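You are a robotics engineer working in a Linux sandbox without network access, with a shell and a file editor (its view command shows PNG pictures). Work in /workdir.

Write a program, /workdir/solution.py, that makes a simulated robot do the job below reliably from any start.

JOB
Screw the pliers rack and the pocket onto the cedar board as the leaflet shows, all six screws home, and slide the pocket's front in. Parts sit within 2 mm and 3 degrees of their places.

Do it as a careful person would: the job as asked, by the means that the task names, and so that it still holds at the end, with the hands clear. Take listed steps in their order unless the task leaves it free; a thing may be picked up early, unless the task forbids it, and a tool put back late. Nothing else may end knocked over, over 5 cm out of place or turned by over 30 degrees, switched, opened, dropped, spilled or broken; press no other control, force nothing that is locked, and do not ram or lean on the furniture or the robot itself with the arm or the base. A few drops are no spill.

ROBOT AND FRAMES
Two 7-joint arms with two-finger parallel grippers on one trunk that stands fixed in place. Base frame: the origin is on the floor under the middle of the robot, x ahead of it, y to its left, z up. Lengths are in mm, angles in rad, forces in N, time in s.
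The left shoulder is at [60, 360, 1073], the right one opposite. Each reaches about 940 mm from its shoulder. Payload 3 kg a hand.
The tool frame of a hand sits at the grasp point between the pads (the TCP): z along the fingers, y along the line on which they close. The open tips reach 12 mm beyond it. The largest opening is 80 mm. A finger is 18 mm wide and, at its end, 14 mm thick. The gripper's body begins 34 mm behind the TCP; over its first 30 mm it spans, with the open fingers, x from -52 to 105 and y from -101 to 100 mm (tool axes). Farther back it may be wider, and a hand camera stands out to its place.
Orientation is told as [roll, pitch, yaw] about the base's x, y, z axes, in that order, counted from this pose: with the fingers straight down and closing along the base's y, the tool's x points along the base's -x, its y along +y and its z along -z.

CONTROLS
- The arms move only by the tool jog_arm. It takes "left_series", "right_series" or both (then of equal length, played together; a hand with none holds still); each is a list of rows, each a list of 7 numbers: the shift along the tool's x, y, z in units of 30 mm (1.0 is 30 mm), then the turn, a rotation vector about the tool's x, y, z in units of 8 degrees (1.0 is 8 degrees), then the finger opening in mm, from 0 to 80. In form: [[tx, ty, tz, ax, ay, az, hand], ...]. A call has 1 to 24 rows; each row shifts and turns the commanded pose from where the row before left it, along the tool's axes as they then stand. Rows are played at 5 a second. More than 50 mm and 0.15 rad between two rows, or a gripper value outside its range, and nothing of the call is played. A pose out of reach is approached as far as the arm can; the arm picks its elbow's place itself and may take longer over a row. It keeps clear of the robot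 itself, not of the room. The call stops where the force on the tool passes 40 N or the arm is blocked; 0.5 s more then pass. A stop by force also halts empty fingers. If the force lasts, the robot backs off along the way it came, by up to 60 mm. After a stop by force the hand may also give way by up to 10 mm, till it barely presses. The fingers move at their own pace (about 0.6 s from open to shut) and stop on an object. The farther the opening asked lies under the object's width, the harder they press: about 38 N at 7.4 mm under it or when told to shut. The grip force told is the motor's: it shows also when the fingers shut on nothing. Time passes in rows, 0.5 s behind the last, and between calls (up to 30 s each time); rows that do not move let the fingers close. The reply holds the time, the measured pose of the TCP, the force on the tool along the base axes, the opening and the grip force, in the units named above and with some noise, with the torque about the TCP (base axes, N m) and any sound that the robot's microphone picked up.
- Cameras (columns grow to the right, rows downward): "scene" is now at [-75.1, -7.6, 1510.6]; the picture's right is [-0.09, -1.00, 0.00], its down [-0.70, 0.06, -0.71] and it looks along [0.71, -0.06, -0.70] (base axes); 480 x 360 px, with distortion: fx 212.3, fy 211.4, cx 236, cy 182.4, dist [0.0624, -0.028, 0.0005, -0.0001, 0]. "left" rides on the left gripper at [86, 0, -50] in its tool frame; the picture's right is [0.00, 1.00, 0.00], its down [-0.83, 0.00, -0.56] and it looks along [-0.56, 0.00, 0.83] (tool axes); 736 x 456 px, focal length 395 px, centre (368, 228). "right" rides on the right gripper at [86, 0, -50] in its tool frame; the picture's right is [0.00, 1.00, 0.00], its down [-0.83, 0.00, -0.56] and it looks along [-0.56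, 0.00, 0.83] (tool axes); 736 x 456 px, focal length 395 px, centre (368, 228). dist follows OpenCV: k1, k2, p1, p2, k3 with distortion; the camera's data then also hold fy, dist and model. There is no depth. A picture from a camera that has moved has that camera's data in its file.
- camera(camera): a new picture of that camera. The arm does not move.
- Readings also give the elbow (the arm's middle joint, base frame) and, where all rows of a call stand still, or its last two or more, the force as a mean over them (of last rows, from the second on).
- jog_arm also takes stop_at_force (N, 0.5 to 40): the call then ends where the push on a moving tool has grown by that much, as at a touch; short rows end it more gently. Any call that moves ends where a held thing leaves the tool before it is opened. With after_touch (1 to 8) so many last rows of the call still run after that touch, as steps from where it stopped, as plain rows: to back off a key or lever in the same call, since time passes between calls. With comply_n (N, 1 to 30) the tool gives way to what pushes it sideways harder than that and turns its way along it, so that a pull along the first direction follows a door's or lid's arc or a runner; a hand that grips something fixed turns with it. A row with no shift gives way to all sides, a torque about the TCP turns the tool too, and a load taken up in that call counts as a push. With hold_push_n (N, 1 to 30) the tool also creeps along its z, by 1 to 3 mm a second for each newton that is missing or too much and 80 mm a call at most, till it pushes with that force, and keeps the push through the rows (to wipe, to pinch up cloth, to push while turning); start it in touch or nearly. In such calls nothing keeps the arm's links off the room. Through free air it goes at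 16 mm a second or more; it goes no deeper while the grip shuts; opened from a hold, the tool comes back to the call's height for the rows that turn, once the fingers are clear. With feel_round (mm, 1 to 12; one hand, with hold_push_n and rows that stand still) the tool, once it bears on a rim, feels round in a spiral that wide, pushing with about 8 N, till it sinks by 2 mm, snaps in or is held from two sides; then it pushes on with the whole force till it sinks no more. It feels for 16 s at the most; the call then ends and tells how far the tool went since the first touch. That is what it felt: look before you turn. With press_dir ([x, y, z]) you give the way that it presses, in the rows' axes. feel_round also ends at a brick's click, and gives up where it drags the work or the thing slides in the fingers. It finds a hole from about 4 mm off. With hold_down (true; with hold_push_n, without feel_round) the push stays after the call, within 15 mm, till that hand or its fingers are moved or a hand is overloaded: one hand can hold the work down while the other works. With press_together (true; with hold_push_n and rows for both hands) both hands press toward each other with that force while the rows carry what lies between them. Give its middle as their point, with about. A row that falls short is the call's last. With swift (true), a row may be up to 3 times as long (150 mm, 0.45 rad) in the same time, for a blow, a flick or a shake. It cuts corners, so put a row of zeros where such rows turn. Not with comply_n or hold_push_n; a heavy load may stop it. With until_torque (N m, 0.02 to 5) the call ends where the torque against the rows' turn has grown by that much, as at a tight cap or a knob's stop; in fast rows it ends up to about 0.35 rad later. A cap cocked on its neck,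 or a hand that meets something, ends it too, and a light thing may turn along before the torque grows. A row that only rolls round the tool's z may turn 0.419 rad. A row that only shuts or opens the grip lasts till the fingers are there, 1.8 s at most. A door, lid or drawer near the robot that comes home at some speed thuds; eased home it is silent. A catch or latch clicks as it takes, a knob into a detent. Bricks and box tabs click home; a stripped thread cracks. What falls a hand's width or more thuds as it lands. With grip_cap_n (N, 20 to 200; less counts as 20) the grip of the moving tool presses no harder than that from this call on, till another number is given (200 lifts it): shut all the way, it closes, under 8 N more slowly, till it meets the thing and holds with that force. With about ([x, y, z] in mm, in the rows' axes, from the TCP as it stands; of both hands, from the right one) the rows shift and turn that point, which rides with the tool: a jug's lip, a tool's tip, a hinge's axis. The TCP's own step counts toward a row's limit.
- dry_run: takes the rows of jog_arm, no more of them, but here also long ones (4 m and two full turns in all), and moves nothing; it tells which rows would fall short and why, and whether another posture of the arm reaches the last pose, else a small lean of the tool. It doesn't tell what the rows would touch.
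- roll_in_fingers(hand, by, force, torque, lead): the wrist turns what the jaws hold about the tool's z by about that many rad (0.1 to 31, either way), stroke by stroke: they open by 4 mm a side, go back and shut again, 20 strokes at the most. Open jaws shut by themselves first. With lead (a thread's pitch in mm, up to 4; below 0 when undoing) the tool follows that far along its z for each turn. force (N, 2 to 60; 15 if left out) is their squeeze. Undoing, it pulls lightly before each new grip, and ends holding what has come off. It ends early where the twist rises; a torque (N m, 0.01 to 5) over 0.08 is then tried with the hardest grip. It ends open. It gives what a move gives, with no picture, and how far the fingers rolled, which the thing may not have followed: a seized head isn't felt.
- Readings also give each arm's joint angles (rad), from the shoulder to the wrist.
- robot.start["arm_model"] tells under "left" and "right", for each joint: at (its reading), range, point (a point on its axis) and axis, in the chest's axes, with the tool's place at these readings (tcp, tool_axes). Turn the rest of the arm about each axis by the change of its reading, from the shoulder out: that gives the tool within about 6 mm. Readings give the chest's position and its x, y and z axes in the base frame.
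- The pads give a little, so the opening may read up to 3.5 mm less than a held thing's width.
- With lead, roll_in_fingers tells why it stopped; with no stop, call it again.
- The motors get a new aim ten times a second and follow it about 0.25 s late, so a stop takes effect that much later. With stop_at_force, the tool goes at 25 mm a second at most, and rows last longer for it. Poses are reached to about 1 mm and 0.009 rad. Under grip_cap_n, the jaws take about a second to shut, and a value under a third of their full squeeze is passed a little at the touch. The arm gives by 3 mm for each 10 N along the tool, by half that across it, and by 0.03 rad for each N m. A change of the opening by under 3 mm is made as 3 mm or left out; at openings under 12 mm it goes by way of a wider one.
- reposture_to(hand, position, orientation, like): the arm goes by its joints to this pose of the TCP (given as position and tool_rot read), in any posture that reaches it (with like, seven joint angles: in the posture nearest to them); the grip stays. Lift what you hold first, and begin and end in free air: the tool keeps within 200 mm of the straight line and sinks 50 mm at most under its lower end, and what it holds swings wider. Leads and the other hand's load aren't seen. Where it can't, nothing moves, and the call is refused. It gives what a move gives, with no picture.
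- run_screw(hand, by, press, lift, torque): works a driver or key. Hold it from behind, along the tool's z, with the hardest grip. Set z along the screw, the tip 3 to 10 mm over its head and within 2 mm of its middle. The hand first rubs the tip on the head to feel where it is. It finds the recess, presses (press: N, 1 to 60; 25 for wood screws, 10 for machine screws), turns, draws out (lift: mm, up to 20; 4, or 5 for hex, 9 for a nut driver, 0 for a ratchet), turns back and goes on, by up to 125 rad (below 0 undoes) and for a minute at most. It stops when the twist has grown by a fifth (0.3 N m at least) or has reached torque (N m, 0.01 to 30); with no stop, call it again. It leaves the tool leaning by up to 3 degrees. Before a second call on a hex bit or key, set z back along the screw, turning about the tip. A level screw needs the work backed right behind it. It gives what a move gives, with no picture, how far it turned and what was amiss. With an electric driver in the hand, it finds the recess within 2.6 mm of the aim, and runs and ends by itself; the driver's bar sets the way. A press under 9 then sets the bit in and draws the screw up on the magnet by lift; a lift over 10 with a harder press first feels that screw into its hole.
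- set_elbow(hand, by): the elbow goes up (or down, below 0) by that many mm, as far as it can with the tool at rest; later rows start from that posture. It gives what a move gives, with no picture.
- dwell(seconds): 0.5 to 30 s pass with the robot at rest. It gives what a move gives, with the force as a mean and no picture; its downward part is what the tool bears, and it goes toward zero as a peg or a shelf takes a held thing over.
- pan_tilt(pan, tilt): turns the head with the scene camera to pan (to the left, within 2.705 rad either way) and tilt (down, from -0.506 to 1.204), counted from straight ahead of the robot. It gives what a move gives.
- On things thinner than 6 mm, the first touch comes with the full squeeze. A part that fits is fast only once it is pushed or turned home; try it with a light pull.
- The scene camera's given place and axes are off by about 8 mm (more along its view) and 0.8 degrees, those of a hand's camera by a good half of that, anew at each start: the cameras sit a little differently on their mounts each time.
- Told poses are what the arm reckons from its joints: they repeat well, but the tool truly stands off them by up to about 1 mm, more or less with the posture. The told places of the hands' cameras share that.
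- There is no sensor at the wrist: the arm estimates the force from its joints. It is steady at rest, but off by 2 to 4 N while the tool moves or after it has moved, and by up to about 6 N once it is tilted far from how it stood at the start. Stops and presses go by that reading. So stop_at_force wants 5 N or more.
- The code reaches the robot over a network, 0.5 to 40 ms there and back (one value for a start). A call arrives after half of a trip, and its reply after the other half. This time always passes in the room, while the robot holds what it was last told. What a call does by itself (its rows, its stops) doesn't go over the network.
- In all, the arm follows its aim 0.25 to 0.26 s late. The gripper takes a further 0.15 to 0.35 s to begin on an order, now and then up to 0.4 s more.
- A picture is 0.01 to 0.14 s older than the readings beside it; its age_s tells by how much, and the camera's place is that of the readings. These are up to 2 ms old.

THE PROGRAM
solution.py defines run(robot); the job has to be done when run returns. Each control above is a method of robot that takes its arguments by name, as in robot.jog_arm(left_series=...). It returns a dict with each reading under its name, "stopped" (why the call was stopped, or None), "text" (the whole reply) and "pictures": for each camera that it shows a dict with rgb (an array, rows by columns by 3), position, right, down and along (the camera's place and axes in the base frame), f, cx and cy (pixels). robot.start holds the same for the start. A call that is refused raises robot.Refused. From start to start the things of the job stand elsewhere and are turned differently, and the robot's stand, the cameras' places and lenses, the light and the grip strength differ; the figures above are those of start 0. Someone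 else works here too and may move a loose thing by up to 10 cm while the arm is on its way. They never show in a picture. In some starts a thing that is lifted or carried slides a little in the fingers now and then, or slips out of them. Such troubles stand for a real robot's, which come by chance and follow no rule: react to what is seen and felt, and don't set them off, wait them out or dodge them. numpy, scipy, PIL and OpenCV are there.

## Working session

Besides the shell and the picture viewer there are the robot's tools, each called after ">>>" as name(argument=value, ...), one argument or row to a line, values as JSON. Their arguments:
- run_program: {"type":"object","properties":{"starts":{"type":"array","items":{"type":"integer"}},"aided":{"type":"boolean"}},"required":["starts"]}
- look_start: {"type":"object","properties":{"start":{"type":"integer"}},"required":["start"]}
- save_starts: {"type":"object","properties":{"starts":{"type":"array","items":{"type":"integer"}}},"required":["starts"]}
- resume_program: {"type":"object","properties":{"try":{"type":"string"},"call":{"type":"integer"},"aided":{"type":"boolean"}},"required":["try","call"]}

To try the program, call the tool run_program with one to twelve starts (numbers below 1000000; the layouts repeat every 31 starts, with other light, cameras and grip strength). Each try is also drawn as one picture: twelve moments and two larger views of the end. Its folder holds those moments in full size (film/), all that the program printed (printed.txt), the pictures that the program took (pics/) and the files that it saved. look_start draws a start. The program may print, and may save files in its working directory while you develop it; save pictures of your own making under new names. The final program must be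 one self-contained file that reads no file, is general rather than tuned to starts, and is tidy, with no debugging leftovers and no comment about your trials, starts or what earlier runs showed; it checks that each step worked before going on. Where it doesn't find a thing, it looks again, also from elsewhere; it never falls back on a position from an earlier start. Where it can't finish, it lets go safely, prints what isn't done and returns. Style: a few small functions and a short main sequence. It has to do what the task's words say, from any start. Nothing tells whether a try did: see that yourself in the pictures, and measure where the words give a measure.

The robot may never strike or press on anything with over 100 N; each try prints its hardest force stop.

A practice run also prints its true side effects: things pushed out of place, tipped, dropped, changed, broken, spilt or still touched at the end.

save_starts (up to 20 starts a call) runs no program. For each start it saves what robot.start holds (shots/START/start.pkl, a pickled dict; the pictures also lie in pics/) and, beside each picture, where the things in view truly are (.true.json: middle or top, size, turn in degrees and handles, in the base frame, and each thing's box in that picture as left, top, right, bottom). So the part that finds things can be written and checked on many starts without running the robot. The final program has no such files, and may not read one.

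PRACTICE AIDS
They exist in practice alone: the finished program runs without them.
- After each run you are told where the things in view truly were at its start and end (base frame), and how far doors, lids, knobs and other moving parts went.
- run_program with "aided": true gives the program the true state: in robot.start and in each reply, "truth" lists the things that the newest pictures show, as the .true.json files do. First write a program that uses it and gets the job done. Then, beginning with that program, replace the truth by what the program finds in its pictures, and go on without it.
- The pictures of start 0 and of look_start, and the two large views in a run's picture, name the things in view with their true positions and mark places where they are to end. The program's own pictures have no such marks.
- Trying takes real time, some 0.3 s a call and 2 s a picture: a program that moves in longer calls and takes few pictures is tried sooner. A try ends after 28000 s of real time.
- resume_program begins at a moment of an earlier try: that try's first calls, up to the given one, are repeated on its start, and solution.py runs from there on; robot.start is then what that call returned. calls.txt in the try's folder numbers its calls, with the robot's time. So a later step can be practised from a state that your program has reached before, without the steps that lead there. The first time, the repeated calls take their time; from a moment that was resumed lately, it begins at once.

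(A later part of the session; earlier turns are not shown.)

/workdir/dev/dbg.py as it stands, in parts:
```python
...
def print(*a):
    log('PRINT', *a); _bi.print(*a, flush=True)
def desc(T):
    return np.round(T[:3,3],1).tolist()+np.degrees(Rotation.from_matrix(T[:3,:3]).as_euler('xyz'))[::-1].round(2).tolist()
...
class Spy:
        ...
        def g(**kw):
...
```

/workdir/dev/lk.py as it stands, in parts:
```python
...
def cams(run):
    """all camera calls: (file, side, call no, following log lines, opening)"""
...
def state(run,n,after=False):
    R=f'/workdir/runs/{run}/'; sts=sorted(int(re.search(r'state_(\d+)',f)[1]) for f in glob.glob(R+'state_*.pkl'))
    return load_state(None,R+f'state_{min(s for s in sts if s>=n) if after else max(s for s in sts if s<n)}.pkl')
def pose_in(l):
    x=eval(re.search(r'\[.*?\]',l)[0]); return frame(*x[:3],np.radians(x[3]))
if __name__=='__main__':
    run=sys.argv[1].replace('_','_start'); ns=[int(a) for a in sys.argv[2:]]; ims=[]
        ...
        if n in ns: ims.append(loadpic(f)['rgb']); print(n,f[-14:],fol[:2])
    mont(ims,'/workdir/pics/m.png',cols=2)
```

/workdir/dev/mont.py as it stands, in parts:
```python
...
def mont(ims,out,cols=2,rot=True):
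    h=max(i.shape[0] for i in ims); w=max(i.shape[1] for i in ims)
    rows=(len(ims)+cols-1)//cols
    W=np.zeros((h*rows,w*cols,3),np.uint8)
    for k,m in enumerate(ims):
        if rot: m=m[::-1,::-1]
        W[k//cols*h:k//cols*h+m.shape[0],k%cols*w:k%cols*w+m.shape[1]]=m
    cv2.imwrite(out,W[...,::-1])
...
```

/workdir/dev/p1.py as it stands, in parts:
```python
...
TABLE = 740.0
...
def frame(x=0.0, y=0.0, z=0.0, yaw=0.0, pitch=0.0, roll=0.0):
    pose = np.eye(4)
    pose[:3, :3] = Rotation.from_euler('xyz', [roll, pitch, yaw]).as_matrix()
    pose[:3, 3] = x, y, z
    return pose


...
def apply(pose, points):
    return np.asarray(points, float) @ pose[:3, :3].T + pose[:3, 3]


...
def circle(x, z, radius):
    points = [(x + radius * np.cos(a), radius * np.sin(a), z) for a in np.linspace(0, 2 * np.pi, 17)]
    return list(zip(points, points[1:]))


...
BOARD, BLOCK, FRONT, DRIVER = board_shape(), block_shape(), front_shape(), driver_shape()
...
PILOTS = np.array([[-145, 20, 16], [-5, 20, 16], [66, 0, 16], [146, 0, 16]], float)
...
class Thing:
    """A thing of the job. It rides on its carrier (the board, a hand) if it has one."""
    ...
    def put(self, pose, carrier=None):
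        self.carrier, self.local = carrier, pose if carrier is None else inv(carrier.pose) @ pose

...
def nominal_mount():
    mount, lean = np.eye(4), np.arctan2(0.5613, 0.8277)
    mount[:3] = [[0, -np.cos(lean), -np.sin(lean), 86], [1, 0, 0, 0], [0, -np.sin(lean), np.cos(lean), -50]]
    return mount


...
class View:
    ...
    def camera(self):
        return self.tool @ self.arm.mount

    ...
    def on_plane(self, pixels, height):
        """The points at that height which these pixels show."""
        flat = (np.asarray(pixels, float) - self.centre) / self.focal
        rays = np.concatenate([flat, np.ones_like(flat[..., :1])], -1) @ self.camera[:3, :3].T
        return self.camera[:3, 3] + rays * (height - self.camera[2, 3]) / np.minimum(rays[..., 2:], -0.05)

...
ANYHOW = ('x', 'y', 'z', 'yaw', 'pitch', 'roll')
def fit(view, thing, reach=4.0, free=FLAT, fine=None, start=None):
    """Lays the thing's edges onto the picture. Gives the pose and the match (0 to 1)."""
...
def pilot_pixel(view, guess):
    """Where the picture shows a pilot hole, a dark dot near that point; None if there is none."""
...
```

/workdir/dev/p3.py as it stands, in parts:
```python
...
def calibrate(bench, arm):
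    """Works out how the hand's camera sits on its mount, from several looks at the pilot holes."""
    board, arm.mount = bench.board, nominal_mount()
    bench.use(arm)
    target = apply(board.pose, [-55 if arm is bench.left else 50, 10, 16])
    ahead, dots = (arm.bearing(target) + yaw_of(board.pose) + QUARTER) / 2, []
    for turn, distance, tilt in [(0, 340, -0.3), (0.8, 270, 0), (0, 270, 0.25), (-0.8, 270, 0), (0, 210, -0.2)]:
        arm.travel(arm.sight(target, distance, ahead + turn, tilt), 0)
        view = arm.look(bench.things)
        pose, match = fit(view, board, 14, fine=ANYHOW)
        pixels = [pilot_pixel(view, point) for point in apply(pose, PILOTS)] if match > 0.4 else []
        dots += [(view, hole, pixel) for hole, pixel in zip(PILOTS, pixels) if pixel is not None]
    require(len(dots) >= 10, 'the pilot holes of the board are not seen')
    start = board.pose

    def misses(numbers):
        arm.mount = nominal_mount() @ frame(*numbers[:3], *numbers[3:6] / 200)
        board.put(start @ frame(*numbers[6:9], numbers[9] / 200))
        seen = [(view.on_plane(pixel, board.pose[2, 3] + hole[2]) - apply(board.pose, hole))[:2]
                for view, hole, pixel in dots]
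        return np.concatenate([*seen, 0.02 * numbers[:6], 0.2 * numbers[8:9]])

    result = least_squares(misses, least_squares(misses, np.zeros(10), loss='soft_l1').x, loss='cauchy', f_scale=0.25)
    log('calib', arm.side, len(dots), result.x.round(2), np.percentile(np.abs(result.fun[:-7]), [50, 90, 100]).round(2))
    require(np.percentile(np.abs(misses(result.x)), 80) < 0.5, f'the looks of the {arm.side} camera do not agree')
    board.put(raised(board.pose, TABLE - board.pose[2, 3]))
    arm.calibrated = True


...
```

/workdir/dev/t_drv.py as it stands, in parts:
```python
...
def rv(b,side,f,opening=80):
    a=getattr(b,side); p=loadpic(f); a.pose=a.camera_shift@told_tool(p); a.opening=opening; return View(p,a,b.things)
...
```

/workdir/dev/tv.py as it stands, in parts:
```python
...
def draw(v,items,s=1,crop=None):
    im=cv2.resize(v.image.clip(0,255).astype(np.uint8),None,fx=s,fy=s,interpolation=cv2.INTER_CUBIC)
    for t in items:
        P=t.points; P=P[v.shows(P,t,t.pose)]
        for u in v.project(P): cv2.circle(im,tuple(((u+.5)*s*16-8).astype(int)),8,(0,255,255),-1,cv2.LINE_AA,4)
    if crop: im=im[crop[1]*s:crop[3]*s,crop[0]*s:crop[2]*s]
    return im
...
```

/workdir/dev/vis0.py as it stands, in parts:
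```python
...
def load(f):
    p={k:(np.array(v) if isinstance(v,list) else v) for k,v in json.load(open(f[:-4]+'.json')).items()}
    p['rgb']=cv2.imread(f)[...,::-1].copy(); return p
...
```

```bash
cd /workdir/dev; sed -n 1,75p ../runs/036_start137/trace.txt | cut -c1-220; ls ../runs/036_start137/ | head -30; ls ../shots | head -40
```

```text
STATE 0
=== STEP get ready
  #1 jog_arm {'left': 5} t=1.6 | [611.8, 115.8, 1055.2] [0.0, 0.0, 0.0] F[0.1, 1.0, 0.0] T[0.04, -0.12, -0.14] o80.0 g0.1 J[0.3, 0.2, 0.1, 1.9, -0.0, 1.1, 0.4] left joints allow a turn about the tool's z of: [4.014, -1.5
  #2 jog_arm {'right': 5} t=3.1 | [488.6, -267.0, 1050.3] [0.0, -0.002, 0.002] F[1.0, 0.9, 2.5] T[0.01, 0.09, -0.06] o80.0 g0.0 J[0.1, -0.3, 0.1, 2.5, 0.0, 1.0, 0.2] right joints allow a turn about the tool's z of: [1.92
  #3 jog_arm {'left': 5, 'right': 5} t=4.7 | [499.9, 219.8, 1100.5] [0.0, -0.002, 0.0] F[0.8, 0.8, 0.7] T[-0.1, -0.11, -0.06] o80.0 g0.0 J[0.3, -0.3, 0.0, 2.3, 0.0, 1.1, 0.3] | [500.8, -219.6, 1100.3] [0.0, -0.002, 0.002
  #4 camera {'camera': 'left'} t=None
  #5 camera {'camera': 'right'} t=None
found board [820.5, -128.7, 740.0, -88.23] 1.73
found screw stand [578.0, -362.4, 740.0, -72.18] 1.8
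found pliers bar [623.8, -39.7, 740.0, -118.08] 1.67
found pocket front [842.7, 260.8, 740.0, -30.61] 1.59
found spacer [648.4, 104.2, 740.0, -16.17] 1.74
found spacer [703.6, 217.1, 740.0, -17.58] 1.66
found grooved block [745.5, 114.6, 740.0, 158.1] 1.8
found grooved block [866.0, 94.2, 740.0, -12.56] 1.78
  #6 jog_arm {'left': 5, 'right': 5} t=10.6 | [539.4, 341.3, 1059.8] [0.0, 0.002, -0.002] F[0.6, 0.1, 0.8] T[0.08, -0.02, -0.03] o80.0 g0.0 J[0.2, -0.2, -0.1, 2.3, -0.0, 1.0, 0.1] | [539.1, -340.6, 1060.0] [0.0, 0.0, 0.0
  #7 camera {'camera': 'left'} t=None
  #8 camera {'camera': 'right'} t=None
found tool block [904.6, -462.8, 740.0, -94.25] 1.43
  #9 jog_arm {'left': 6} t=12.9 | [559.7, 450.4, 1080.4] [0.0, 0.0, 0.0] F[0.7, 0.4, 0.5] T[0.01, -0.02, -0.05] o80.0 g0.0 J[0.1, -0.1, -0.2, 2.2, -0.0, 1.1, -0.2] left joints allow a turn about the tool's z of: [3.491, 
  #10 jog_arm {'right': 11} t=15.7 | [775.8, -185.9, 1002.4] [0.001, 0.203, 0.126] F[-0.1, -0.5, 2.8] T[-0.02, -0.03, -0.1] o80.0 g0.0 J[0.2, 0.9, 0.1, 0.8, -0.0, 1.6, 0.1] right joints allow a turn about the tool's z of
  #11 camera {'camera': 'right'} t=None
  #12 jog_arm {'right': 10} t=18.4 | [792.3, -231.3, 929.3] [0.001, -0.003, 0.934] F[1.4, -1.7, 1.3] T[0.13, 0.11, -0.03] o80.0 g0.1 J[0.0, 0.8, 0.2, 1.3, -0.2, 1.1, -0.7] right joints allow a turn about the tool's z of:
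  #13 camera {'camera': 'right'} t=None
  #14 jog_arm {'right': 10} t=21.0 | [726.0, -192.1, 908.3] [-0.004, -0.25, 0.134] F[1.4, -0.1, 1.0] T[-0.05, 0.25, 0.12] o80.0 g0.0 J[0.2, 0.5, 0.0, 1.9, -0.1, 0.5, 0.2] right joints allow a turn about the tool's z of: 
  #15 camera {'camera': 'right'} t=None
  #16 jog_arm {'right': 10} t=23.7 | [780.2, -137.7, 928.9] [-0.003, 0.0, -0.67] F[0.9, -0.6, 2.4] T[0.08, 0.13, 0.03] o80.0 g0.0 J[0.4, 0.8, -0.1, 1.2, 0.1, 1.1, 0.9] right joints allow a turn about the tool's z of: [1.
  #17 camera {'camera': 'right'} t=None
  #18 jog_arm {'right': 10} t=26.3 | [813.0, -181.1, 882.1] [0.0, 0.099, 0.131] F[0.0, -0.1, 1.7] T[0.01, 0.03, 0.04] o80.0 g0.2 J[0.2, 1.1, 0.0, 0.8, -0.0, 1.3, 0.1] right joints allow a turn about the tool's z of: [2.0
  #19 camera {'camera': 'right'} t=None
calib right 20 [ 2.7   0.64 -0.2   0.92  0.43 -0.35 -4.29  2.32  0.43 -1.64] [0.1  0.24 0.51]
  #20 jog_arm {'right': 14} t=29.9 | [560.2, -450.9, 1079.8] [0.0, 0.002, 0.003] F[0.3, 0.4, 1.2] T[0.02, -0.01, 0.03] o80.0 g0.1 J[-0.1, -0.1, -0.1, 2.2, -0.0, 1.1, -0.2] right joints allow a turn about the tool's z of:
  #21 jog_arm {'left': 17} t=34.0 | [730.5, -43.9, 987.6] [0.004, 0.0, -0.237] F[0.0, 0.6, 0.7] T[0.02, -0.11, -0.08] o80.0 g0.1 J[0.5, 0.9, 0.1, 0.9, -0.1, 1.4, 0.3] left joints allow a turn about the tool's z of: [4.18
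  #22 camera {'camera': 'left'} t=None
  #23 jog_arm {'left': 10} t=36.7 | [687.5, -157.7, 918.2] [-0.003, -0.396, 0.56] F[-0.1, -1.6, 0.4] T[0.17, -0.09, -0.12] o80.0 g0.1 J[0.9, 1.1, -0.2, 0.9, -0.2, 1.1, 1.4] left joints allow a turn about the tool's z of:
  #24 camera {'camera': 'left'} t=None
  #25 jog_arm {'left': 10} t=39.3 | [725.5, -47.9, 904.9] [0.005, -0.249, -0.246] F[-0.3, -0.5, 0.9] T[0.1, -0.1, -0.04] o80.0 g0.0 J[0.5, 0.8, 0.1, 1.4, -0.2, 0.7, 0.4] left joints allow a turn about the tool's z of: [4
  #26 jog_arm {'left': 2} t=40.2 | [728.7, -43.4, 908.0] [-0.003, -0.251, -0.243] F[0.0, -0.7, 0.7] T[0.16, -0.17, -0.19] o80.0 g0.0 J[0.5, 0.8, 0.1, 1.4, -0.2, 0.7, 0.4] left joints allow a turn about the tool's z of: [
  #27 camera {'camera': 'left'} t=None
  #28 jog_arm {'left': 10} t=42.9 | [783.4, 12.2, 915.5] [-0.003, -0.15, -1.038] F[-0.1, 0.1, 1.0] T[0.03, -0.25, -0.02] o80.0 g0.0 J[0.3, 1.0, 0.3, 1.0, -0.2, 1.0, -0.5] left joints allow a turn about the tool's z of: [
  #29 jog_arm {'left': 2} t=43.9 | [786.1, 8.6, 918.3] [-0.003, -0.15, -1.038] F[-0.3, 0.6, 1.1] T[-0.14, -0.04, -0.07] o80.0 g0.1 J[0.3, 1.0, 0.3, 1.0, -0.2, 1.1, -0.5] left joints allow a turn about the tool's z of: [3
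  #30 camera {'camera': 'left'} t=None
  #31 jog_arm {'left': 10} t=46.5 | [779.4, -48.7, 869.2] [0.007, -0.204, -0.248] F[0.0, 0.3, 0.9] T[-0.04, -0.19, 0.03] o80.0 g0.1 J[0.5, 1.1, 0.1, 0.9, -0.2, 0.9, 0.3] left joints allow a turn about the tool's z of: [4
  #32 jog_arm {'left': 2} t=47.5 | [777.0, -56.0, 870.6] [-0.004, -0.197, -0.237] F[1.6, 1.1, 1.3] T[-0.03, 0.15, -0.04] o80.0 g0.1 J[0.5, 1.1, 0.1, 0.9, -0.2, 1.0, 0.4] left joints allow a turn about the tool's z of: [4
  #33 camera {'camera': 'left'} t=None
calib left 13 [ -1.81  -0.23 -22.52   0.59   0.82  -0.06   1.68  -6.14   8.46   0.12] [0.09 0.23 0.36]
lane [816.6, -126.2, 740.0, -88.66, 0.0, 0.0] [660.0, 10.0, 740.0, -90.0, 0.0, 0.0] 18.42751410760343
  #34 jog_arm {'left': 18} t=52.3 | [622.4, -37.0, 799.0] [-0.002, 0.003, -2.063] F[-0.8, 0.2, 0.5] T[0.03, -0.18, -0.06] o48.0 g0.1 J[0.3, 0.9, 0.4, 1.6, -0.5, 0.8, -1.2] left joints allow a turn about the tool's z of: 
  #35 jog_arm {'left': 2} t=53.2 | [623.0, -40.2, 800.2] [-0.002, 0.003, -2.063] F[0.6, 0.6, 0.7] T[-0.04, 0.04, -0.05] o48.0 g0.0 J[0.3, 0.9, 0.4, 1.6, -0.5, 0.8, -1.2] left joints allow a turn about the tool's z of: [2
  #36 camera {'camera': 'left'} t=None
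confirm pliers bar [620.4, -38.9, 740.0, -118.24] [3.56 0.   0.39 0.62]
PRINT Trying to get ready: the pliers bar is not where it was seen.
STATE 36
=== STEP get ready
  #37 jog_arm {'left': 3} t=54.9 | [623.1, -40.0, 800.2] [0.002, -0.005, -2.063] F[0.0, -0.4, 1.3] T[0.1, -0.15, -0.07] o58.0 g0.1 J[0.3, 0.9, 0.4, 1.6, -0.4, 0.8, -1.2] left joints allow a turn about the tool's z of: [2
  #38 jog_arm {'left': 6} t=56.6 | [623.1, -40.0, 870.2] [0.002, -0.005, -2.061] F[-0.1, 0.2, 0.6] T[0.02, -0.08, -0.08] o58.0 g0.0 J[0.2, 0.7, 0.5, 1.6, -0.4, 0.9, -1.2] left joints allow a turn about the tool's z of: [
  #39 jog_arm {'right': 5} t=58.1 | [561.0, -450.3, 1130.1] [0.0, 0.004, 0.003] F[0.1, 1.2, 1.4] T[-0.15, -0.1, -0.04] o80.0 g0.0 J[-0.1, -0.2, -0.1, 2.1, -0.0, 1.2, -0.2] right joints allow a turn about the tool's z of:
  #40 jog_arm {'left': 17, 'right': 17} t=62.2 | [560.2, 139.1, 1080.8] [0.002, 0.002, 0.002] F[0.2, 0.2, 1.0] T[-0.06, -0.08, -0.05] o58.0 g0.0 J[0.1, -0.0, 0.3, 2.1, 0.0, 1.1, 0.4] | [560.7, -139.5, 1081.1] [0.0, 0.002
  #41 camera {'camera': 'left'} t=None
  #42 camera {'camera': 'right'} t=None
confirm board [822.2, -124.9, 741.6, -88.65] [5.99 0.   0.97 0.88]
confirm screw stand [578.6, -358.4, 740.0, -72.48] [4.01 0.01 1.   0.68]
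confirm pocket front [850.4, 264.7, 740.0, -30.65] [8.68 0.   0.82 0.91]
confirm spacer [702.0, 219.3, 740.0, -18.03] [2.69 0.01 0.85 0.81]
confirm spacer [649.1, 108.8, 740.0, -16.17] [4.63 0.   0.86 0.8 ]
confirm grooved block [872.8, 90.6, 740.0, -11.7] [7.69 0.01 0.97 0.93]
confirm grooved block [746.3, 112.0, 740.0, 157.76] [2.73 0.01 0.9  0.91]
found pliers bar [622.8, -42.1, 740.0, 61.72] 1.62
lane [822.2, -124.9, 741.6, -88.65, 0.0, 0.0] [660.0, 10.0, 741.6, -90.0, 0.0, 0.0] 18.64286447143411
  #43 jog_arm {'right': 11} t=66.5 | [558.5, -450.2, 1079.3] [0.0, 0.002, -0.004] F[2.0, 0.9, 2.0] T[-0.15, 0.24, 0.02] o80.0 g0.0 J[-0.1, -0.1, -0.1, 2.2, -0.0, 1.1, -0.2] right joints allow a turn about the tool's z of
  #44 jog_arm {'left': 19} t=71.2 | [622.7, -41.4, 800.5] [-0.002, 0.005, -2.065] F[1.2, 1.0, 0.3] T[-0.15, -0.04, -0.09] o48.0 g0.1 J[0.3, 0.9, 0.4, 1.6, -0.5, 0.8, -1.2] left joints allow a turn about the tool's z of: 
  #45 camera {'camera': 'left'} t=None
confirm pliers bar [620.1, -39.0, 740.0, 61.77] [4.06 0.   0.39 0.64]
PRINT Trying to get ready: the pliers bar is not where it was seen.
STATE 45
calls.txt
film
film.png
pics
printed.txt
solution.py
state_0.pkl
state_36.pkl
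state_45.pkl
state_54.pkl
state_63.pkl
state_72.pkl
state_81.pkl
state_90.pkl
trace.txt
0
1
10
11
12
13
14
15
16
17
18
19
2
20
21
22
23
24
25
26
27
28
29
3
30
31
32
33
4
5
6
7
8
9
```

```bash
cd /workdir/dev; cat > t_cal.py <<'E'
from lk import *
def calviews(run, side, k=0):
    """the k-th group of five calibration pictures of that arm"""
    C=cams(run); L=open(f'/workdir/runs/{run}/trace.txt').read().split('\n')
    groups=[]
    for i,c in enumerate(C):
        if any(l.startswith('calib') or 'pilot holes' in l or 'do not agree' in l for l in c[3]) and c[1]==side: groups.append(C[i-4:i+1])
    return groups
def board_guess(run,n):
    L=open(f'/workdir/runs/{run}/trace.txt').read().split('\n'); p=None
    for l in L:
        if l.startswith(f'  #{n} '): break
        if l.startswith(('found board','confirm board')): p=pose_in(l)
    p[2,3]=TABLE
    return p
if __name__=='__main__':
    run=sys.argv[1].replace('_','_start'); side=sys.argv[2]; g=calviews(run,side)[int(sys.argv[3])]
    b=state(run,g[0][2],True); a=getattr(b,side); a.mount=nominal_mount(); b.board.put(board_guess(run,g[0][2])); ims=[]
    for f,s,n,fol,o in g:
        v=rv(b,side,f,o); pose,match=fit(v,b.board,14,fine=ANYHOW); px=[pilot_pixel(v,p) for p in apply(pose,PILOTS)]
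        print(n,desc(pose),round(match,2),[None if p is None else (v.on_plane(p,756)-q)[:2].round(1).tolist() for p,q in zip(px,apply(pose,PILOTS))], v.camera[:3,3].round(0), v.camera[:3,2].round(2))
        im=draw(v,[Thing(BOARD,pose)],1)
        for p in px:
            if p is not None: cv2.circle(im,tuple(p.round().astype(int)),8,(0,0,255),1)
        ims.append(im)
    mont(ims,'/workdir/pics/m.png',cols=2)
E
python3 t_cal.py 036_137 left 0; python3 t_cal.py 036_133 left 0
```

```text
22 [826.7, -125.2, 737.8, -88.18, 1.05, 0.61] 0.61 [[-3.5, -4.8], [-4.3, -0.0], [-4.1, 2.5], None] [ 647.  -25. 1037.] [ 0.55 -0.13 -0.83]
24 [832.5, -116.1, 736.8, -88.8, -0.24, 0.19] 0.98 [[-5.6, -5.2], [-5.0, -1.7], [-4.3, -0.2], [-3.9, 1.2]] [ 606. -205.  934.] [ 0.71  0.44 -0.55]
27 [829.9, -127.1, 738.0, -88.33, 0.39, -0.77] 0.6 [[-3.3, -3.9], [-3.7, 0.8], [-3.3, 2.8], [-3.7, 4.8]] [638. -22. 937.] [ 0.73 -0.18 -0.66]
30 [825.7, -139.4, 734.2, -88.71, -0.44, 2.99] 0.6 [None, None, None, None] [737.  82. 956.] [ 0.34 -0.59 -0.73]
33 [822.6, -132.6, 739.8, -88.77, -0.33, 0.68] 0.42 [[1.9, 0.7], None, None, None] [687. -35. 904.] [ 0.69 -0.17 -0.7 ]
19 [846.3, -43.9, 740.2, -89.94, 0.17, -1.6] 0.57 [[-3.3, -0.8], [-3.6, -4.6], None, None] [ 678.   47. 1046.] [ 0.51 -0.11 -0.86]
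21 [841.9, -38.8, 738.3, -89.46, 0.9, 0.13] 0.5 [[3.7, -0.4], None, None, None] [ 680. -102.  935.] [ 0.62  0.42 -0.66]
23 [841.4, -53.2, 740.2, -90.02, 0.01, 0.17] 0.46 [None, [3.2, 3.3], [2.5, 0.3], [2.7, -3.1]] [652.  53. 934.] [ 0.74 -0.15 -0.66]
25 [843.4, -45.7, 741.4, -89.92, 0.3, -0.06] 0.5 [[-1.2, -1.4], None, None, None] [757. 158. 963.] [ 0.34 -0.55 -0.77]
27 [847.6, -41.0, 740.5, -90.01, 0.01, -0.01] 0.44 [[-2.9, -2.0], None, None, None] [710.  40. 910.] [ 0.67 -0.14 -0.73]
```

View /workdir/pics/m.png

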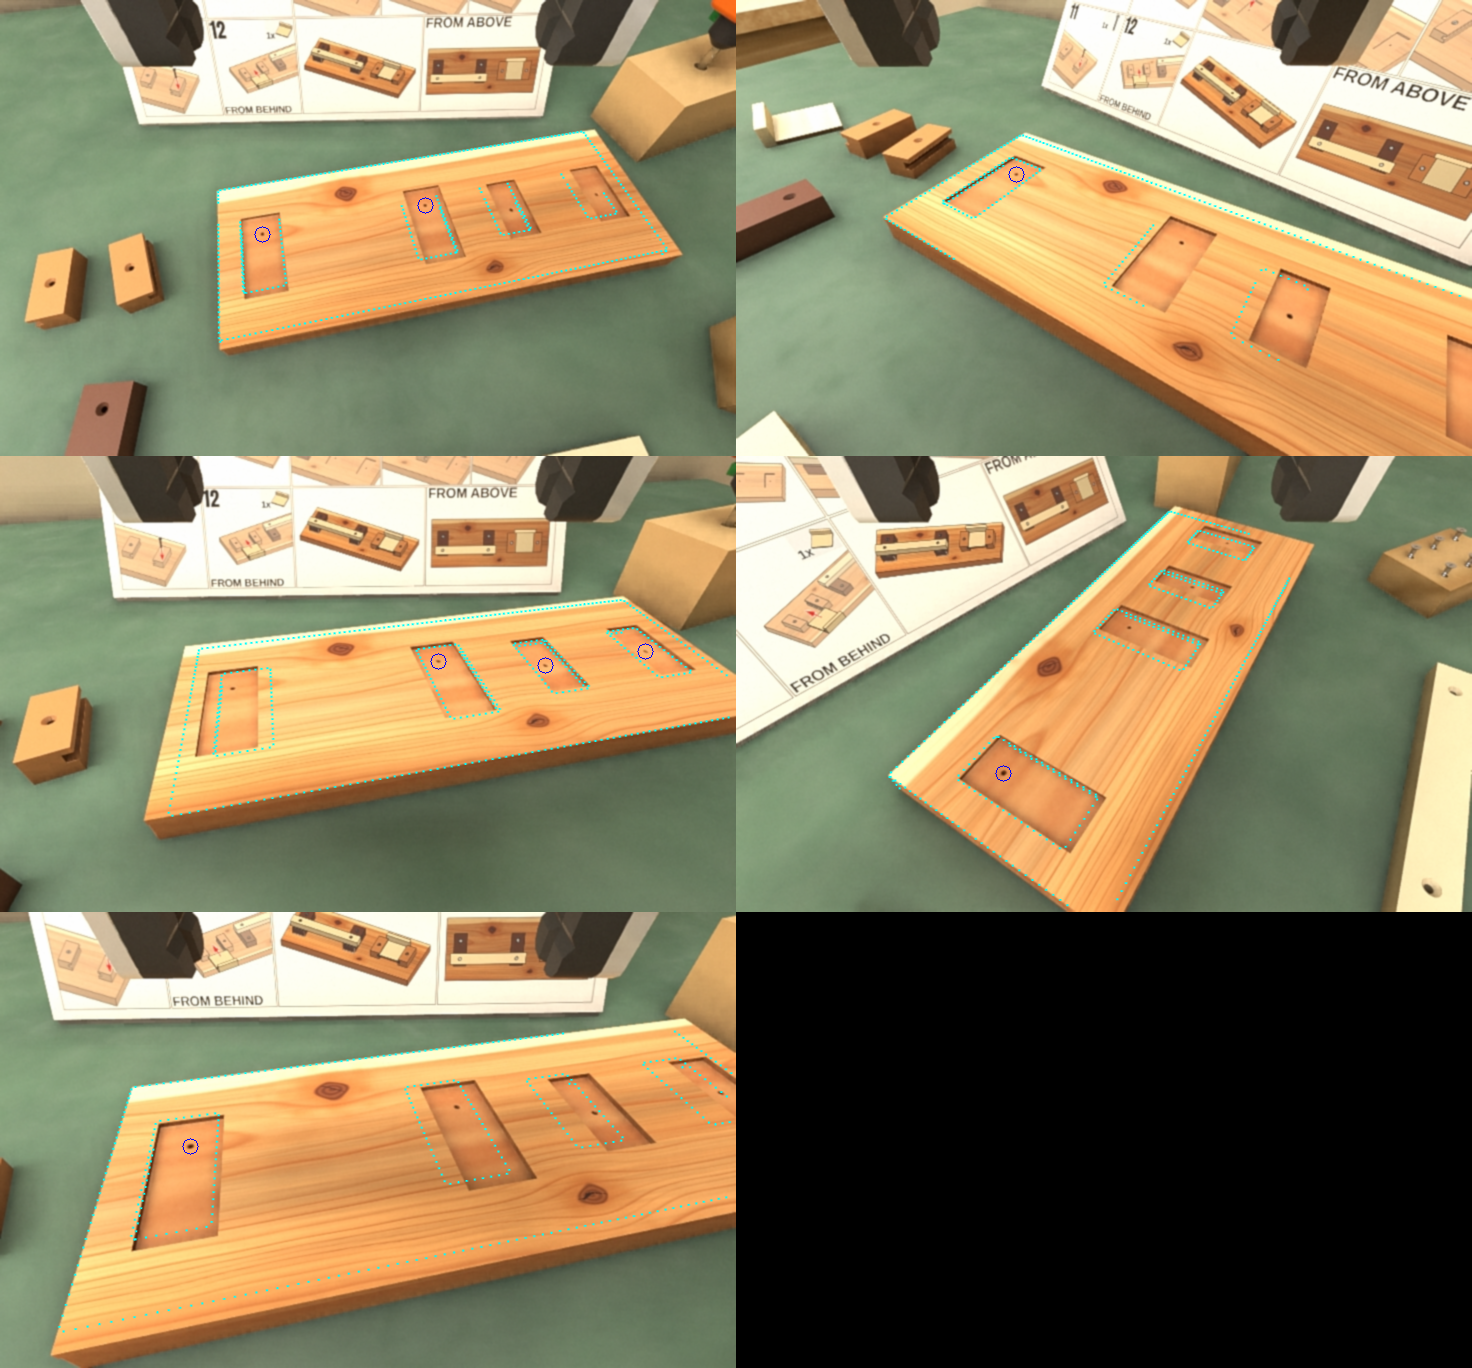

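```bash
cd /workdir; grep -H "^calib" runs/*/trace.txt | sed 's#runs/##; s#/trace.txt##' | awk '!seen[substr($1,index($1,"start")) $2]++' | cut -c1-170; cat runs/036_start137/pics/*left.json | head -c 1200; echo; for s in 133 137 126; do python3 -c "
import json,glob
for side in ('left','right'):
    f=sorted(glob.glob('runs/036_start$s/pics/*'+side+'.json'))[0]; d=json.load(open(f)); print($s,side,{k:d[k] for k in d if k in ('f','fy','cx','cy','dist','model')})"; done
```

```text
016_start26:calib right 20 [-3.19 -2.02  1.65 -0.37  0.56 -1.25 -0.84  3.18 -1.69  1.99] [0.06 0.17 0.32]
016_start26:calib left 17 [ 3.75  1.6  -1.13 -1.18 -0.9   0.31 -1.09 -0.51 -1.05 -0.28] [0.06 0.18 0.45]
025_start0:calib right 15 [-1.85 -3.23  5.42 -0.13 -1.14  0.41  6.88 -4.33  0.38  0.49] [0.06 0.32 0.44]
025_start0:calib left 18 [-4.26 -4.82  0.02 -0.75 -1.24 -0.5  -0.31 -0.44 -1.29  0.51] [0.11 0.26 0.4 ]
025_start13:calib right 20 [-0.38 -0.73  4.   -1.38 -0.93  0.59  3.4  -4.4  -0.93  1.42] [0.05 0.16 0.27]
025_start13:calib left 16 [ 5.920e+00  3.200e+00  1.075e+01 -3.900e-01 -1.040e+00 -1.060e+00
025_start22:calib right 20 [ 0.59 -5.65 -0.1   0.98  0.57 -1.34 -1.98 -0.66 -1.37 -1.23] [0.03 0.07 0.18]
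025_start22:calib left 13 [ 5.28 -0.73 -5.65 -0.3  -2.56 -0.41 -1.83  0.93 -0.11 -0.02] [0.04 0.15 0.23]
025_start5:calib right 20 [ 0.44 -0.59 -0.65  0.9  -1.3   1.3   2.87 -3.11 -1.96 -0.71] [0.09 0.24 0.42]
025_start5:calib left 19 [ 1.02  5.55  1.96  0.7   0.78  2.59  1.63  0.62 -1.34  0.67] [0.08 0.2  0.3 ]
036_start125:calib right 18 [ 1.33 -4.27  0.21 -0.52  0.    0.49 -2.36 -6.23 -1.52  0.65] [0.13 0.57 0.82]
036_start125:calib left 15 [-2.5   1.65 -4.9  -0.25  1.48 -0.25 -0.36  0.98 -0.15 -0.19] [0.06 0.16 0.2 ]
036_start126:calib right 20 [ 0.81 -0.35 -0.84 -1.14  0.44  0.7  -2.3  -4.47 -1.52  1.5 ] [0.06 0.22 0.34]
036_start126:calib left 18 [ 6.17 -0.78 13.35 -0.74 -1.28 -0.88 -4.31  7.85 -7.12  1.03] [0.07 0.2  0.25]
036_start133:calib right 20 [-3.56 -1.18 -1.92  0.58 -1.61 -2.24  6.79  7.11 -0.2  -0.39] [0.1  0.27 0.37]
036_start133:calib left 11 [ 1.1  -4.13  6.99  0.67 -0.77 -0.47  0.29 -0.24 -0.41  0.18] [0.04 0.14 0.38]
036_start137:calib right 20 [ 2.7   0.64 -0.2   0.92  0.43 -0.35 -4.29  2.32  0.43 -1.64] [0.1  0.24 0.51]
036_start137:calib left 13 [ -1.81  -0.23 -22.52   0.59   0.82  -0.06   1.68  -6.14   8.46   0.12] [0.09 0.23 0.36]
036_start146:calib right 20 [-0.19 -3.1  -1.27 -1.88  0.59  0.05 -1.9  -5.51 -0.59  2.8 ] [0.04 0.14 0.28]
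036_start146:calib left 19 [ 2.32  4.2  -0.54 -0.24  0.25 -0.38 -0.83 -0.15 -0.16  0.1 ] [0.1  0.2  0.49]
{"position": [531.5, 116.8, 1047.0], "right": [0.002, 1.0, 0.0003], "down": [0.8272, -0.0018, 0.5618], "along": [0.5618, -0.0008, -0.8272], "f": 394.9, "cx": 368.0, "cy": 228.0, "age_s": 0.027}{"position": [419.6, 220.4, 1141.6], "right": [0.0017, 1.0, -0.0003], "down": [0.8266, -0.0012, 0.5627], "along": [0.5627, -0.0012, -0.8266], "f": 394.9, "cx": 368.0, "cy": 228.0, "age_s": 0.053}{"position": [458.8, 341.9, 1101.1], "right": [0.0021, 1.0, 0.0003], "down": [0.8277, -0.002, 0.5612], "along": [0.5612, -0.0009, -0.8277], "f": 394.9, "cx": 368.0, "cy": 228.0, "age_s": 0.042}{"position": [652.1, -24.4, 1028.8], "right": [0.2371, 0.9715, 0.0031], "down": [0.8035, -0.1979, 0.5615], "along": [0.5461, -0.1306, -0.8274], "f": 394.9, "cx": 368.0, "cy": 228.0, "age_s": 0.052}{"position": [610.8, -204.4, 925.1], "right": [-0.5292, 0.8485, -0.0035], "down": [0.4622, 0.2917, 0.8374], "along": [0.7116, 0.4416, -0.5465], "f": 394.9, "cx": 368.0, "cy": 228.0, "age_s": 0.043}{"position": [642.9, -21.4, 928.2], "right": [0.2429, 0.97, -0.0035], "down": [0.6427, -0.1582, 0.7497], "along": [0.7267, -0.1843, -0.6618], "f": 394.9, "cx": 368.0, "cy": 228.0, "age_s": 0.034}{"position": [741.9, 82.6, 947
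133 left {'f': 394.9, 'cx': 368.0, 'cy': 228.0}
133 right {'f': 394.9, 'cx': 368.0, 'cy': 228.0}
137 left {'f': 394.9, 'cx': 368.0, 'cy': 228.0}
137 right {'f': 394.9, 'cx': 368.0, 'cy': 228.0}
126 left {'f': 394.9, 'cx': 368.0, 'cy': 228.0}
126 right {'f': 394.9, 'cx': 368.0, 'cy': 228.0}
```

```bash
cd /workdir/dev; cat > t_cal2.py <<'E'
from t_cal import *
def dots_of(b,side,g):
    dots=[]; ms=[]
    for f,s,n,fol,o in g:
        v=rv(b,side,f,o)
        pose,match=max((fit(v,b.board,14,fine=ANYHOW,start=frame(*d*v.camera[:3,2])@b.board.pose) for d in (-24,-16,-8,0,8,16,24)),key=lambda f:f[1])
        px=[pilot_pixel(v,p) for p in apply(pose,PILOTS)]; ms.append(round(float(match),2))
        dots+=[(v,h,p) for h,p in zip(PILOTS,px) if p is not None]
    return dots,ms
def solve(b,arm,dots,wz,wf):
    board=b.board; start=board.pose; f0=dots[0][0].focal
    def misses(n):
        arm.mount = nominal_mount() @ frame(*n[:3], *n[3:6] / 200)
        P=start @ frame(*n[6:9], n[9] / 200)
        for v,_,_ in dots: v.focal=f0*(1+n[10]/100)
        seen = np.concatenate([(v.on_plane(p, P[2, 3] + h[2]) - apply(P, h))[:2] for v, h, p in dots])
        return np.concatenate([0.25*np.arcsinh(seen/0.25), 0.02 * n[:6], wz * n[8:9], wf*n[10:]])
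    r=least_squares(misses,np.zeros(11)); 
    for v,_,_ in dots: v.focal=f0
    return r.x.round(1).tolist(), np.percentile(np.abs(r.fun[:-8]),[50,90,100]).round(2).tolist()
for run in sorted(glob.glob('/workdir/runs/036_*'))+sorted(glob.glob('/workdir/runs/025_*')):
  run=run.split('/')[-1]
  for side in ('right','left'):
    try: G=calviews(run,side)
    except Exception as e: print(run,e); continue
    for g in G[:1]+G[1:][-1:]:
        b=state(run,g[0][2],True); a=getattr(b,side); a.mount=nominal_mount(); b.board.put(board_guess(run,g[0][2]))
        t=time.time(); dots,ms=dots_of(b,side,g)
        print(run,side,len(dots),ms,round(time.time()-t,1))
        for wz,wf in ((0.01,10),(0.2,10),(0.2,0.01)): print('    ',wz,wf,*solve(b,a,dots,wz,wf))
E
python3 t_cal2.py
```

```text
036_start125 right 17 [0.9, 0.8, 0.92, 0.81, 0.98] 2.3
     0.01 10 [1.7, -4.1, 0.1, -0.8, -0.1, 0.6, -2.6, -6.1, -1.6, 1.1, -0.0] [0.15, 0.3, 0.35]
     0.2 10 [1.8, -3.8, -0.2, -0.8, -0.1, 0.6, -2.6, -6.1, -1.3, 1.0, -0.0] [0.17, 0.29, 0.37]
     0.2 0.01 [1.8, -3.8, 0.5, -0.8, -0.1, 0.7, -2.6, -6.1, -1.3, 1.0, -0.2] [0.16, 0.28, 0.39]
036_start125 left 7 [0.94, 0.97, 0.96, 0.9, 0.99] 2.4
     0.01 10 [-2.6, 1.2, -5.0, -0.8, 1.7, -0.5, -2.9, -5.5, 0.1, 1.2, -0.0] [0.02, 0.06, 0.06]
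     0.2 10 [-2.6, 1.2, -5.0, -0.7, 1.7, -0.5, -2.9, -5.5, 0.0, 1.2, -0.0] [0.02, 0.06, 0.06]
     0.2 0.01 [-2.7, 1.2, -4.9, -0.7, 1.7, -0.5, -2.9, -5.5, 0.0, 1.2, -0.1] [0.02, 0.05, 0.06]
036_start126 right 20 [0.92, 0.94, 0.95, 0.97, 0.98] 2.4
     0.01 10 [0.7, -0.5, -0.8, -1.2, 0.5, 0.7, -2.3, -4.5, -1.6, 1.6, 0.0] [0.06, 0.2, 0.26]
     0.2 10 [0.8, -0.3, -0.9, -1.1, 0.5, 0.7, -2.3, -4.5, -1.4, 1.5, -0.0] [0.07, 0.2, 0.26]
     0.2 0.01 [0.8, -0.3, -0.9, -1.1, 0.5, 0.7, -2.3, -4.5, -1.4, 1.5, -0.0] [0.07, 0.2, 0.26]
036_start126 left 17 [0.77, 0.96, 0.93, 0.73, 0.74] 2.4
     0.01 10 [6.2, -0.6, 13.8, -0.5, -1.3, -0.7, -1.6, -3.8, -0.3, 1.0, -0.0] [0.06, 0.16, 0.25]
     0.2 10 [6.2, -0.6, 13.8, -0.6, -1.3, -0.7, -1.6, -3.8, -0.3, 1.0, -0.0] [0.07, 0.16, 0.25]
     0.2 0.01 [6.0, -0.5, 14.6, -0.6, -1.1, -0.7, -1.6, -3.8, -0.3, 1.1, -0.3] [0.07, 0.15, 0.19]
036_start126 left 18 [0.76, 0.96, 0.94, 0.93, 0.79] 2.3
     0.01 10 [6.1, -0.8, 13.4, -0.7, -1.3, -0.9, -4.3, 7.9, 0.1, 1.0, -0.0] [0.07, 0.18, 0.21]
     0.2 10 [6.1, -0.8, 13.4, -0.7, -1.3, -0.9, -4.3, 7.9, 0.1, 1.0, -0.0] [0.07, 0.18, 0.21]
     0.2 0.01 [5.8, -0.7, 14.7, -0.8, -1.0, -0.8, -4.3, 7.8, 0.1, 1.1, -0.6] [0.05, 0.14, 0.19]
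036_start133 right 20 [0.93, 0.88, 0.97, 0.95, 0.98] 2.4
     0.01 10 [-3.6, -1.2, -1.9, 0.6, -1.6, -2.2, 6.8, 7.2, -0.2, -0.4, -0.0] [0.1, 0.24, 0.29]
     0.2 10 [-3.6, -1.2, -1.9, 0.6, -1.6, -2.2, 6.8, 7.2, -0.2, -0.4, -0.0] [0.1, 0.24, 0.29]
     0.2 0.01 [-3.6, -1.1, -1.5, 0.6, -1.6, -2.2, 6.8, 7.1, -0.2, -0.4, -0.2] [0.1, 0.23, 0.27]
036_start133 left 17 [0.95, 0.96, 0.78, 0.88, 0.77] 2.4
     0.01 10 [1.1, -4.9, 7.5, 0.3, -0.7, -0.7, 8.5, 7.0, -0.3, 0.3, 0.0] [0.08, 0.22, 0.31]
     0.2 10 [1.1, -4.8, 7.4, 0.3, -0.7, -0.7, 8.5, 7.0, -0.2, 0.3, 0.0] [0.08, 0.22, 0.32]
     0.2 0.01 [1.1, -4.8, 7.4, 0.3, -0.7, -0.7, 8.5, 7.0, -0.2, 0.3, 0.0] [0.08, 0.22, 0.32]
036_start133 left 14 [0.93, 0.97, 0.77, 0.93, 0.76] 2.2
     0.01 10 [1.3, -5.1, 8.1, 0.5, -0.7, -0.5, -0.0, -0.2, -1.2, 0.4, -0.0] [0.06, 0.16, 0.28]
     0.2 10 [1.3, -4.8, 7.8, 0.5, -0.7, -0.5, 0.0, -0.2, -0.8, 0.4, -0.0] [0.06, 0.16, 0.27]
     0.2 0.01 [1.2, -4.8, 8.0, 0.5, -0.7, -0.4, 0.0, -0.2, -0.8, 0.5, -0.1] [0.05, 0.16, 0.28]
036_start137 right 20 [0.93, 0.79, 0.95, 0.95, 0.95] 2.4
     0.01 10 [2.6, 0.6, -0.2, 1.0, 0.4, -0.3, -4.2, 2.2, 0.4, -1.7, -0.0] [0.11, 0.23, 0.3]
     0.2 10 [2.6, 0.6, -0.2, 0.9, 0.4, -0.3, -4.2, 2.2, 0.4, -1.7, -0.0] [0.12, 0.23, 0.29]
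     0.2 0.01 [2.6, 0.6, 0.1, 0.9, 0.4, -0.3, -4.2, 2.2, 0.4, -1.7, -0.1] [0.12, 0.23, 0.29]
036_start137 left 4 [0.96, 0.98, 0.95, 0.85, 0.91] 2.5
     0.01 10 [-0.0, 0.5, -0.3, 0.3, 0.2, -0.7, -13.1, 12.8, -2.3, -1.9, 0.0] [0.02, 0.05, 0.05]
     0.2 10 [-0.0, 2.2, -1.4, 0.2, 0.1, -0.9, -13.1, 13.0, -0.0, -1.9, -0.0] [0.01, 0.05, 0.06]
     0.2 0.01 [-0.0, 2.1, -1.4, 0.2, 0.1, -0.9, -13.0, 12.8, -0.0, -1.8, -0.1] [0.01, 0.05, 0.06]
036_start146 right 20 [0.92, 0.96, 0.97, 0.96, 0.96] 2.5
     0.01 10 [-0.2, -3.2, -1.2, -1.8, 0.6, 0.0, -1.9, -5.5, -0.6, 2.8, 0.0] [0.05, 0.14, 0.22]
     0.2 10 [-0.2, -3.1, -1.3, -1.8, 0.6, 0.1, -1.9, -5.5, -0.6, 2.7, 0.0] [0.05, 0.14, 0.22]
     0.2 0.01 [-0.2, -3.1, -1.5, -1.8, 0.6, 0.0, -1.9, -5.5, -0.6, 2.8, 0.1] [0.05, 0.14, 0.23]
036_start146 left 19 [0.93, 0.96, 0.96, 0.93, 0.71] 2.5
     0.01 10 [2.3, 4.1, -0.5, -0.3, 0.3, -0.4, -2.7, -5.7, -0.3, 2.9, 0.0] [0.1, 0.18, 0.33]
     0.2 10 [2.3, 4.1, -0.5, -0.3, 0.3, -0.4, -2.7, -5.7, -0.2, 2.9, 0.0] [0.1, 0.18, 0.34]
     0.2 0.01 [2.4, 4.1, -0.9, -0.3, 0.2, -0.4, -2.7, -5.6, -0.2, 2.9, 0.2] [0.1, 0.17, 0.33]
025_start0 right 20 [0.91, 0.83, 0.97, 0.9, 0.83] 2.3
     0.01 10 [-1.8, -3.0, 5.4, -0.6, -1.1, 0.6, 6.9, -4.6, 0.4, 1.1, 0.0] [0.08, 0.24, 0.35]
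     0.2 10 [-1.8, -3.0, 5.4, -0.6, -1.1, 0.6, 6.9, -4.6, 0.4, 1.1, 0.0] [0.08, 0.24, 0.35]
     0.2 0.01 [-1.9, -3.1, 4.7, -0.6, -1.1, 0.5, 6.9, -4.5, 0.4, 1.1, 0.3] [0.08, 0.23, 0.39]
025_start0 left 18 [0.83, 0.96, 0.92, 0.85, 0.96] 2.5
     0.01 10 [-4.3, -5.0, 0.2, -0.7, -1.2, -0.5, 6.6, -4.8, -1.5, 1.0, 0.0] [0.11, 0.22, 0.3]
     0.2 10 [-4.3, -4.8, -0.0, -0.8, -1.2, -0.5, 6.6, -4.8, -1.2, 1.1, 0.0] [0.1, 0.23, 0.31]
     0.2 0.01 [-4.1, -4.8, -0.5, -0.7, -1.3, -0.6, 6.6, -4.8, -1.2, 0.9, 0.2] [0.09, 0.21, 0.32]
025_start13 right 20 [0.9, 0.96, 0.94, 0.94, 0.98] 2.5
     0.01 10 [-0.4, -0.8, 4.1, -1.4, -0.9, 0.6, 3.4, -4.4, -1.0, 1.4, 0.0] [0.05, 0.16, 0.22]
     0.2 10 [-0.4, -0.7, 4.0, -1.4, -0.9, 0.6, 3.4, -4.4, -0.9, 1.4, 0.0] [0.05, 0.15, 0.22]
     0.2 0.01 [-0.4, -0.7, 3.7, -1.4, -0.9, 0.6, 3.4, -4.3, -0.9, 1.4, 0.1] [0.05, 0.15, 0.19]
025_start13 left 19 [0.96, 0.99, 0.94, 0.98, 0.92] 2.5
     0.01 10 [6.1, 3.5, 10.7, -0.2, -1.1, -1.0, 3.1, -4.0, 0.6, 1.2, -0.0] [0.09, 0.23, 0.38]
     0.2 10 [6.1, 3.4, 10.8, -0.2, -1.1, -1.0, 3.1, -4.0, 0.5, 1.2, -0.0] [0.09, 0.24, 0.37]
     0.2 0.01 [5.9, 3.6, 11.6, -0.1, -1.0, -0.9, 3.1, -4.1, 0.6, 1.1, -0.4] [0.08, 0.25, 0.37]
025_start22 right 20 [0.92, 0.87, 0.97, 0.95, 0.95] 2.3
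     0.01 10 [0.6, -5.7, -0.1, 1.0, 0.6, -1.3, -1.9, -0.7, -1.4, -1.2, 0.0] [0.03, 0.07, 0.16]
     0.2 10 [0.6, -5.6, -0.1, 1.0, 0.6, -1.3, -1.9, -0.7, -1.3, -1.2, 0.0] [0.04, 0.08, 0.16]
     0.2 0.01 [0.6, -5.6, -0.2, 1.0, 0.6, -1.3, -1.9, -0.7, -1.3, -1.2, 0.0] [0.03, 0.07, 0.16]
025_start22 left 6 [0.92, 0.96, 0.95, 0.9, 0.95] 2.3
     0.01 10 [4.9, -0.8, -5.8, -0.1, -2.3, -0.4, -3.9, 0.1, -0.2, -1.5, 0.0] [0.02, 0.07, 0.17]
     0.2 10 [4.8, -0.8, -6.0, 0.1, -2.3, -0.4, -3.9, -0.0, -0.1, -1.8, 0.0] [0.02, 0.07, 0.18]
     0.2 0.01 [4.3, -0.7, -7.4, -0.7, -1.9, -0.4, -3.8, 0.5, -0.2, -0.7, 0.7] [0.02, 0.04, 0.15]
025_start5 right 20 [0.78, 0.91, 0.93, 0.94, 0.98] 2.3
     0.01 10 [0.4, -0.7, -0.6, 0.9, -1.3, 1.3, 2.9, -3.1, -2.0, -0.7, -0.0] [0.09, 0.21, 0.32]
     0.2 10 [0.4, -0.5, -0.7, 0.9, -1.3, 1.3, 2.9, -3.1, -1.8, -0.7, -0.0] [0.1, 0.21, 0.32]
     0.2 0.01 [0.5, -0.5, -0.3, 0.9, -1.3, 1.3, 2.9, -3.1, -1.8, -0.7, -0.2] [0.1, 0.21, 0.32]
025_start5 left 17 [0.87, 0.96, 0.95, 0.91, 0.98] 2.3
     0.01 10 [1.1, 5.1, 2.3, 0.6, 0.8, 2.4, 4.4, -2.4, -1.6, 0.1, 0.0] [0.07, 0.16, 0.26]
     0.2 10 [1.1, 5.3, 2.1, 0.6, 0.8, 2.5, 4.5, -2.4, -1.4, 0.2, 0.0] [0.08, 0.15, 0.25]
     0.2 0.01 [1.1, 5.3, 2.0, 0.6, 0.8, 2.4, 4.5, -2.4, -1.4, 0.2, 0.0] [0.07, 0.15, 0.25]
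```

```bash
cd /workdir/dev; sed -i "s/b.board.put(board_guess(run,g\[0\]\[2\]))$/b.board.put(board_guess(run,g[0][2])); b.things=[b.board]/; s#sorted(glob.glob('/workdir/runs/036_\*'))+sorted(glob.glob('/workdir/runs/025_\*'))#['036_start137','036_start125','036_start133','025_start22']#; s/for side in ('right','left')/for side in ('left',)/" t_cal2.py; python3 t_cal2.py
```

```text
036_start137 left 4 [0.96, 0.98, 0.95, 0.85, 0.91] 2.3
     0.01 10 [-0.0, 0.5, -0.3, 0.3, 0.2, -0.7, -13.1, 12.8, -2.3, -1.9, 0.0] [0.02, 0.05, 0.05]
     0.2 10 [-0.0, 2.2, -1.4, 0.2, 0.1, -0.9, -13.1, 13.0, -0.0, -1.9, -0.0] [0.01, 0.05, 0.06]
     0.2 0.01 [-0.0, 2.1, -1.4, 0.2, 0.1, -0.9, -13.0, 12.8, -0.0, -1.8, -0.1] [0.01, 0.05, 0.06]
036_start125 left 7 [0.94, 0.97, 0.96, 0.9, 0.99] 2.2
     0.01 10 [-2.6, 1.2, -5.0, -0.8, 1.7, -0.5, -2.9, -5.5, 0.1, 1.2, -0.0] [0.02, 0.06, 0.06]
     0.2 10 [-2.6, 1.2, -5.0, -0.7, 1.7, -0.5, -2.9, -5.5, 0.0, 1.2, -0.0] [0.02, 0.06, 0.06]
     0.2 0.01 [-2.7, 1.2, -4.9, -0.7, 1.7, -0.5, -2.9, -5.5, 0.0, 1.2, -0.1] [0.02, 0.05, 0.06]
036_start133 left 17 [0.95, 0.96, 0.78, 0.88, 0.77] 2.3
     0.01 10 [1.1, -4.9, 7.5, 0.3, -0.7, -0.7, 8.5, 7.0, -0.3, 0.3, 0.0] [0.08, 0.22, 0.31]
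     0.2 10 [1.1, -4.8, 7.4, 0.3, -0.7, -0.7, 8.5, 7.0, -0.2, 0.3, 0.0] [0.08, 0.22, 0.32]
     0.2 0.01 [1.1, -4.8, 7.4, 0.3, -0.7, -0.7, 8.5, 7.0, -0.2, 0.3, 0.0] [0.08, 0.22, 0.32]
036_start133 left 17 [0.93, 0.95, 0.77, 0.9, 0.77] 2.3
     0.01 10 [1.1, -5.1, 7.9, 0.5, -0.7, -0.6, 0.2, -0.3, -0.9, 0.4, 0.0] [0.05, 0.21, 0.23]
     0.2 10 [1.1, -4.8, 7.7, 0.4, -0.7, -0.5, 0.2, -0.2, -0.6, 0.4, -0.0] [0.05, 0.2, 0.24]
     0.2 0.01 [1.0, -4.8, 7.7, 0.4, -0.7, -0.5, 0.2, -0.2, -0.6, 0.4, -0.0] [0.05, 0.21, 0.24]
025_start22 left 6 [0.92, 0.96, 0.95, 0.9, 0.95] 2.2
     0.01 10 [4.9, -0.8, -5.8, -0.1, -2.3, -0.4, -3.9, 0.1, -0.2, -1.5, 0.0] [0.02, 0.07, 0.17]
     0.2 10 [4.8, -0.8, -6.0, 0.1, -2.3, -0.4, -3.9, -0.0, -0.1, -1.8, 0.0] [0.02, 0.07, 0.18]
     0.2 0.01 [4.3, -0.7, -7.4, -0.7, -1.9, -0.4, -3.8, 0.5, -0.2, -0.7, 0.7] [0.02, 0.04, 0.15]
```

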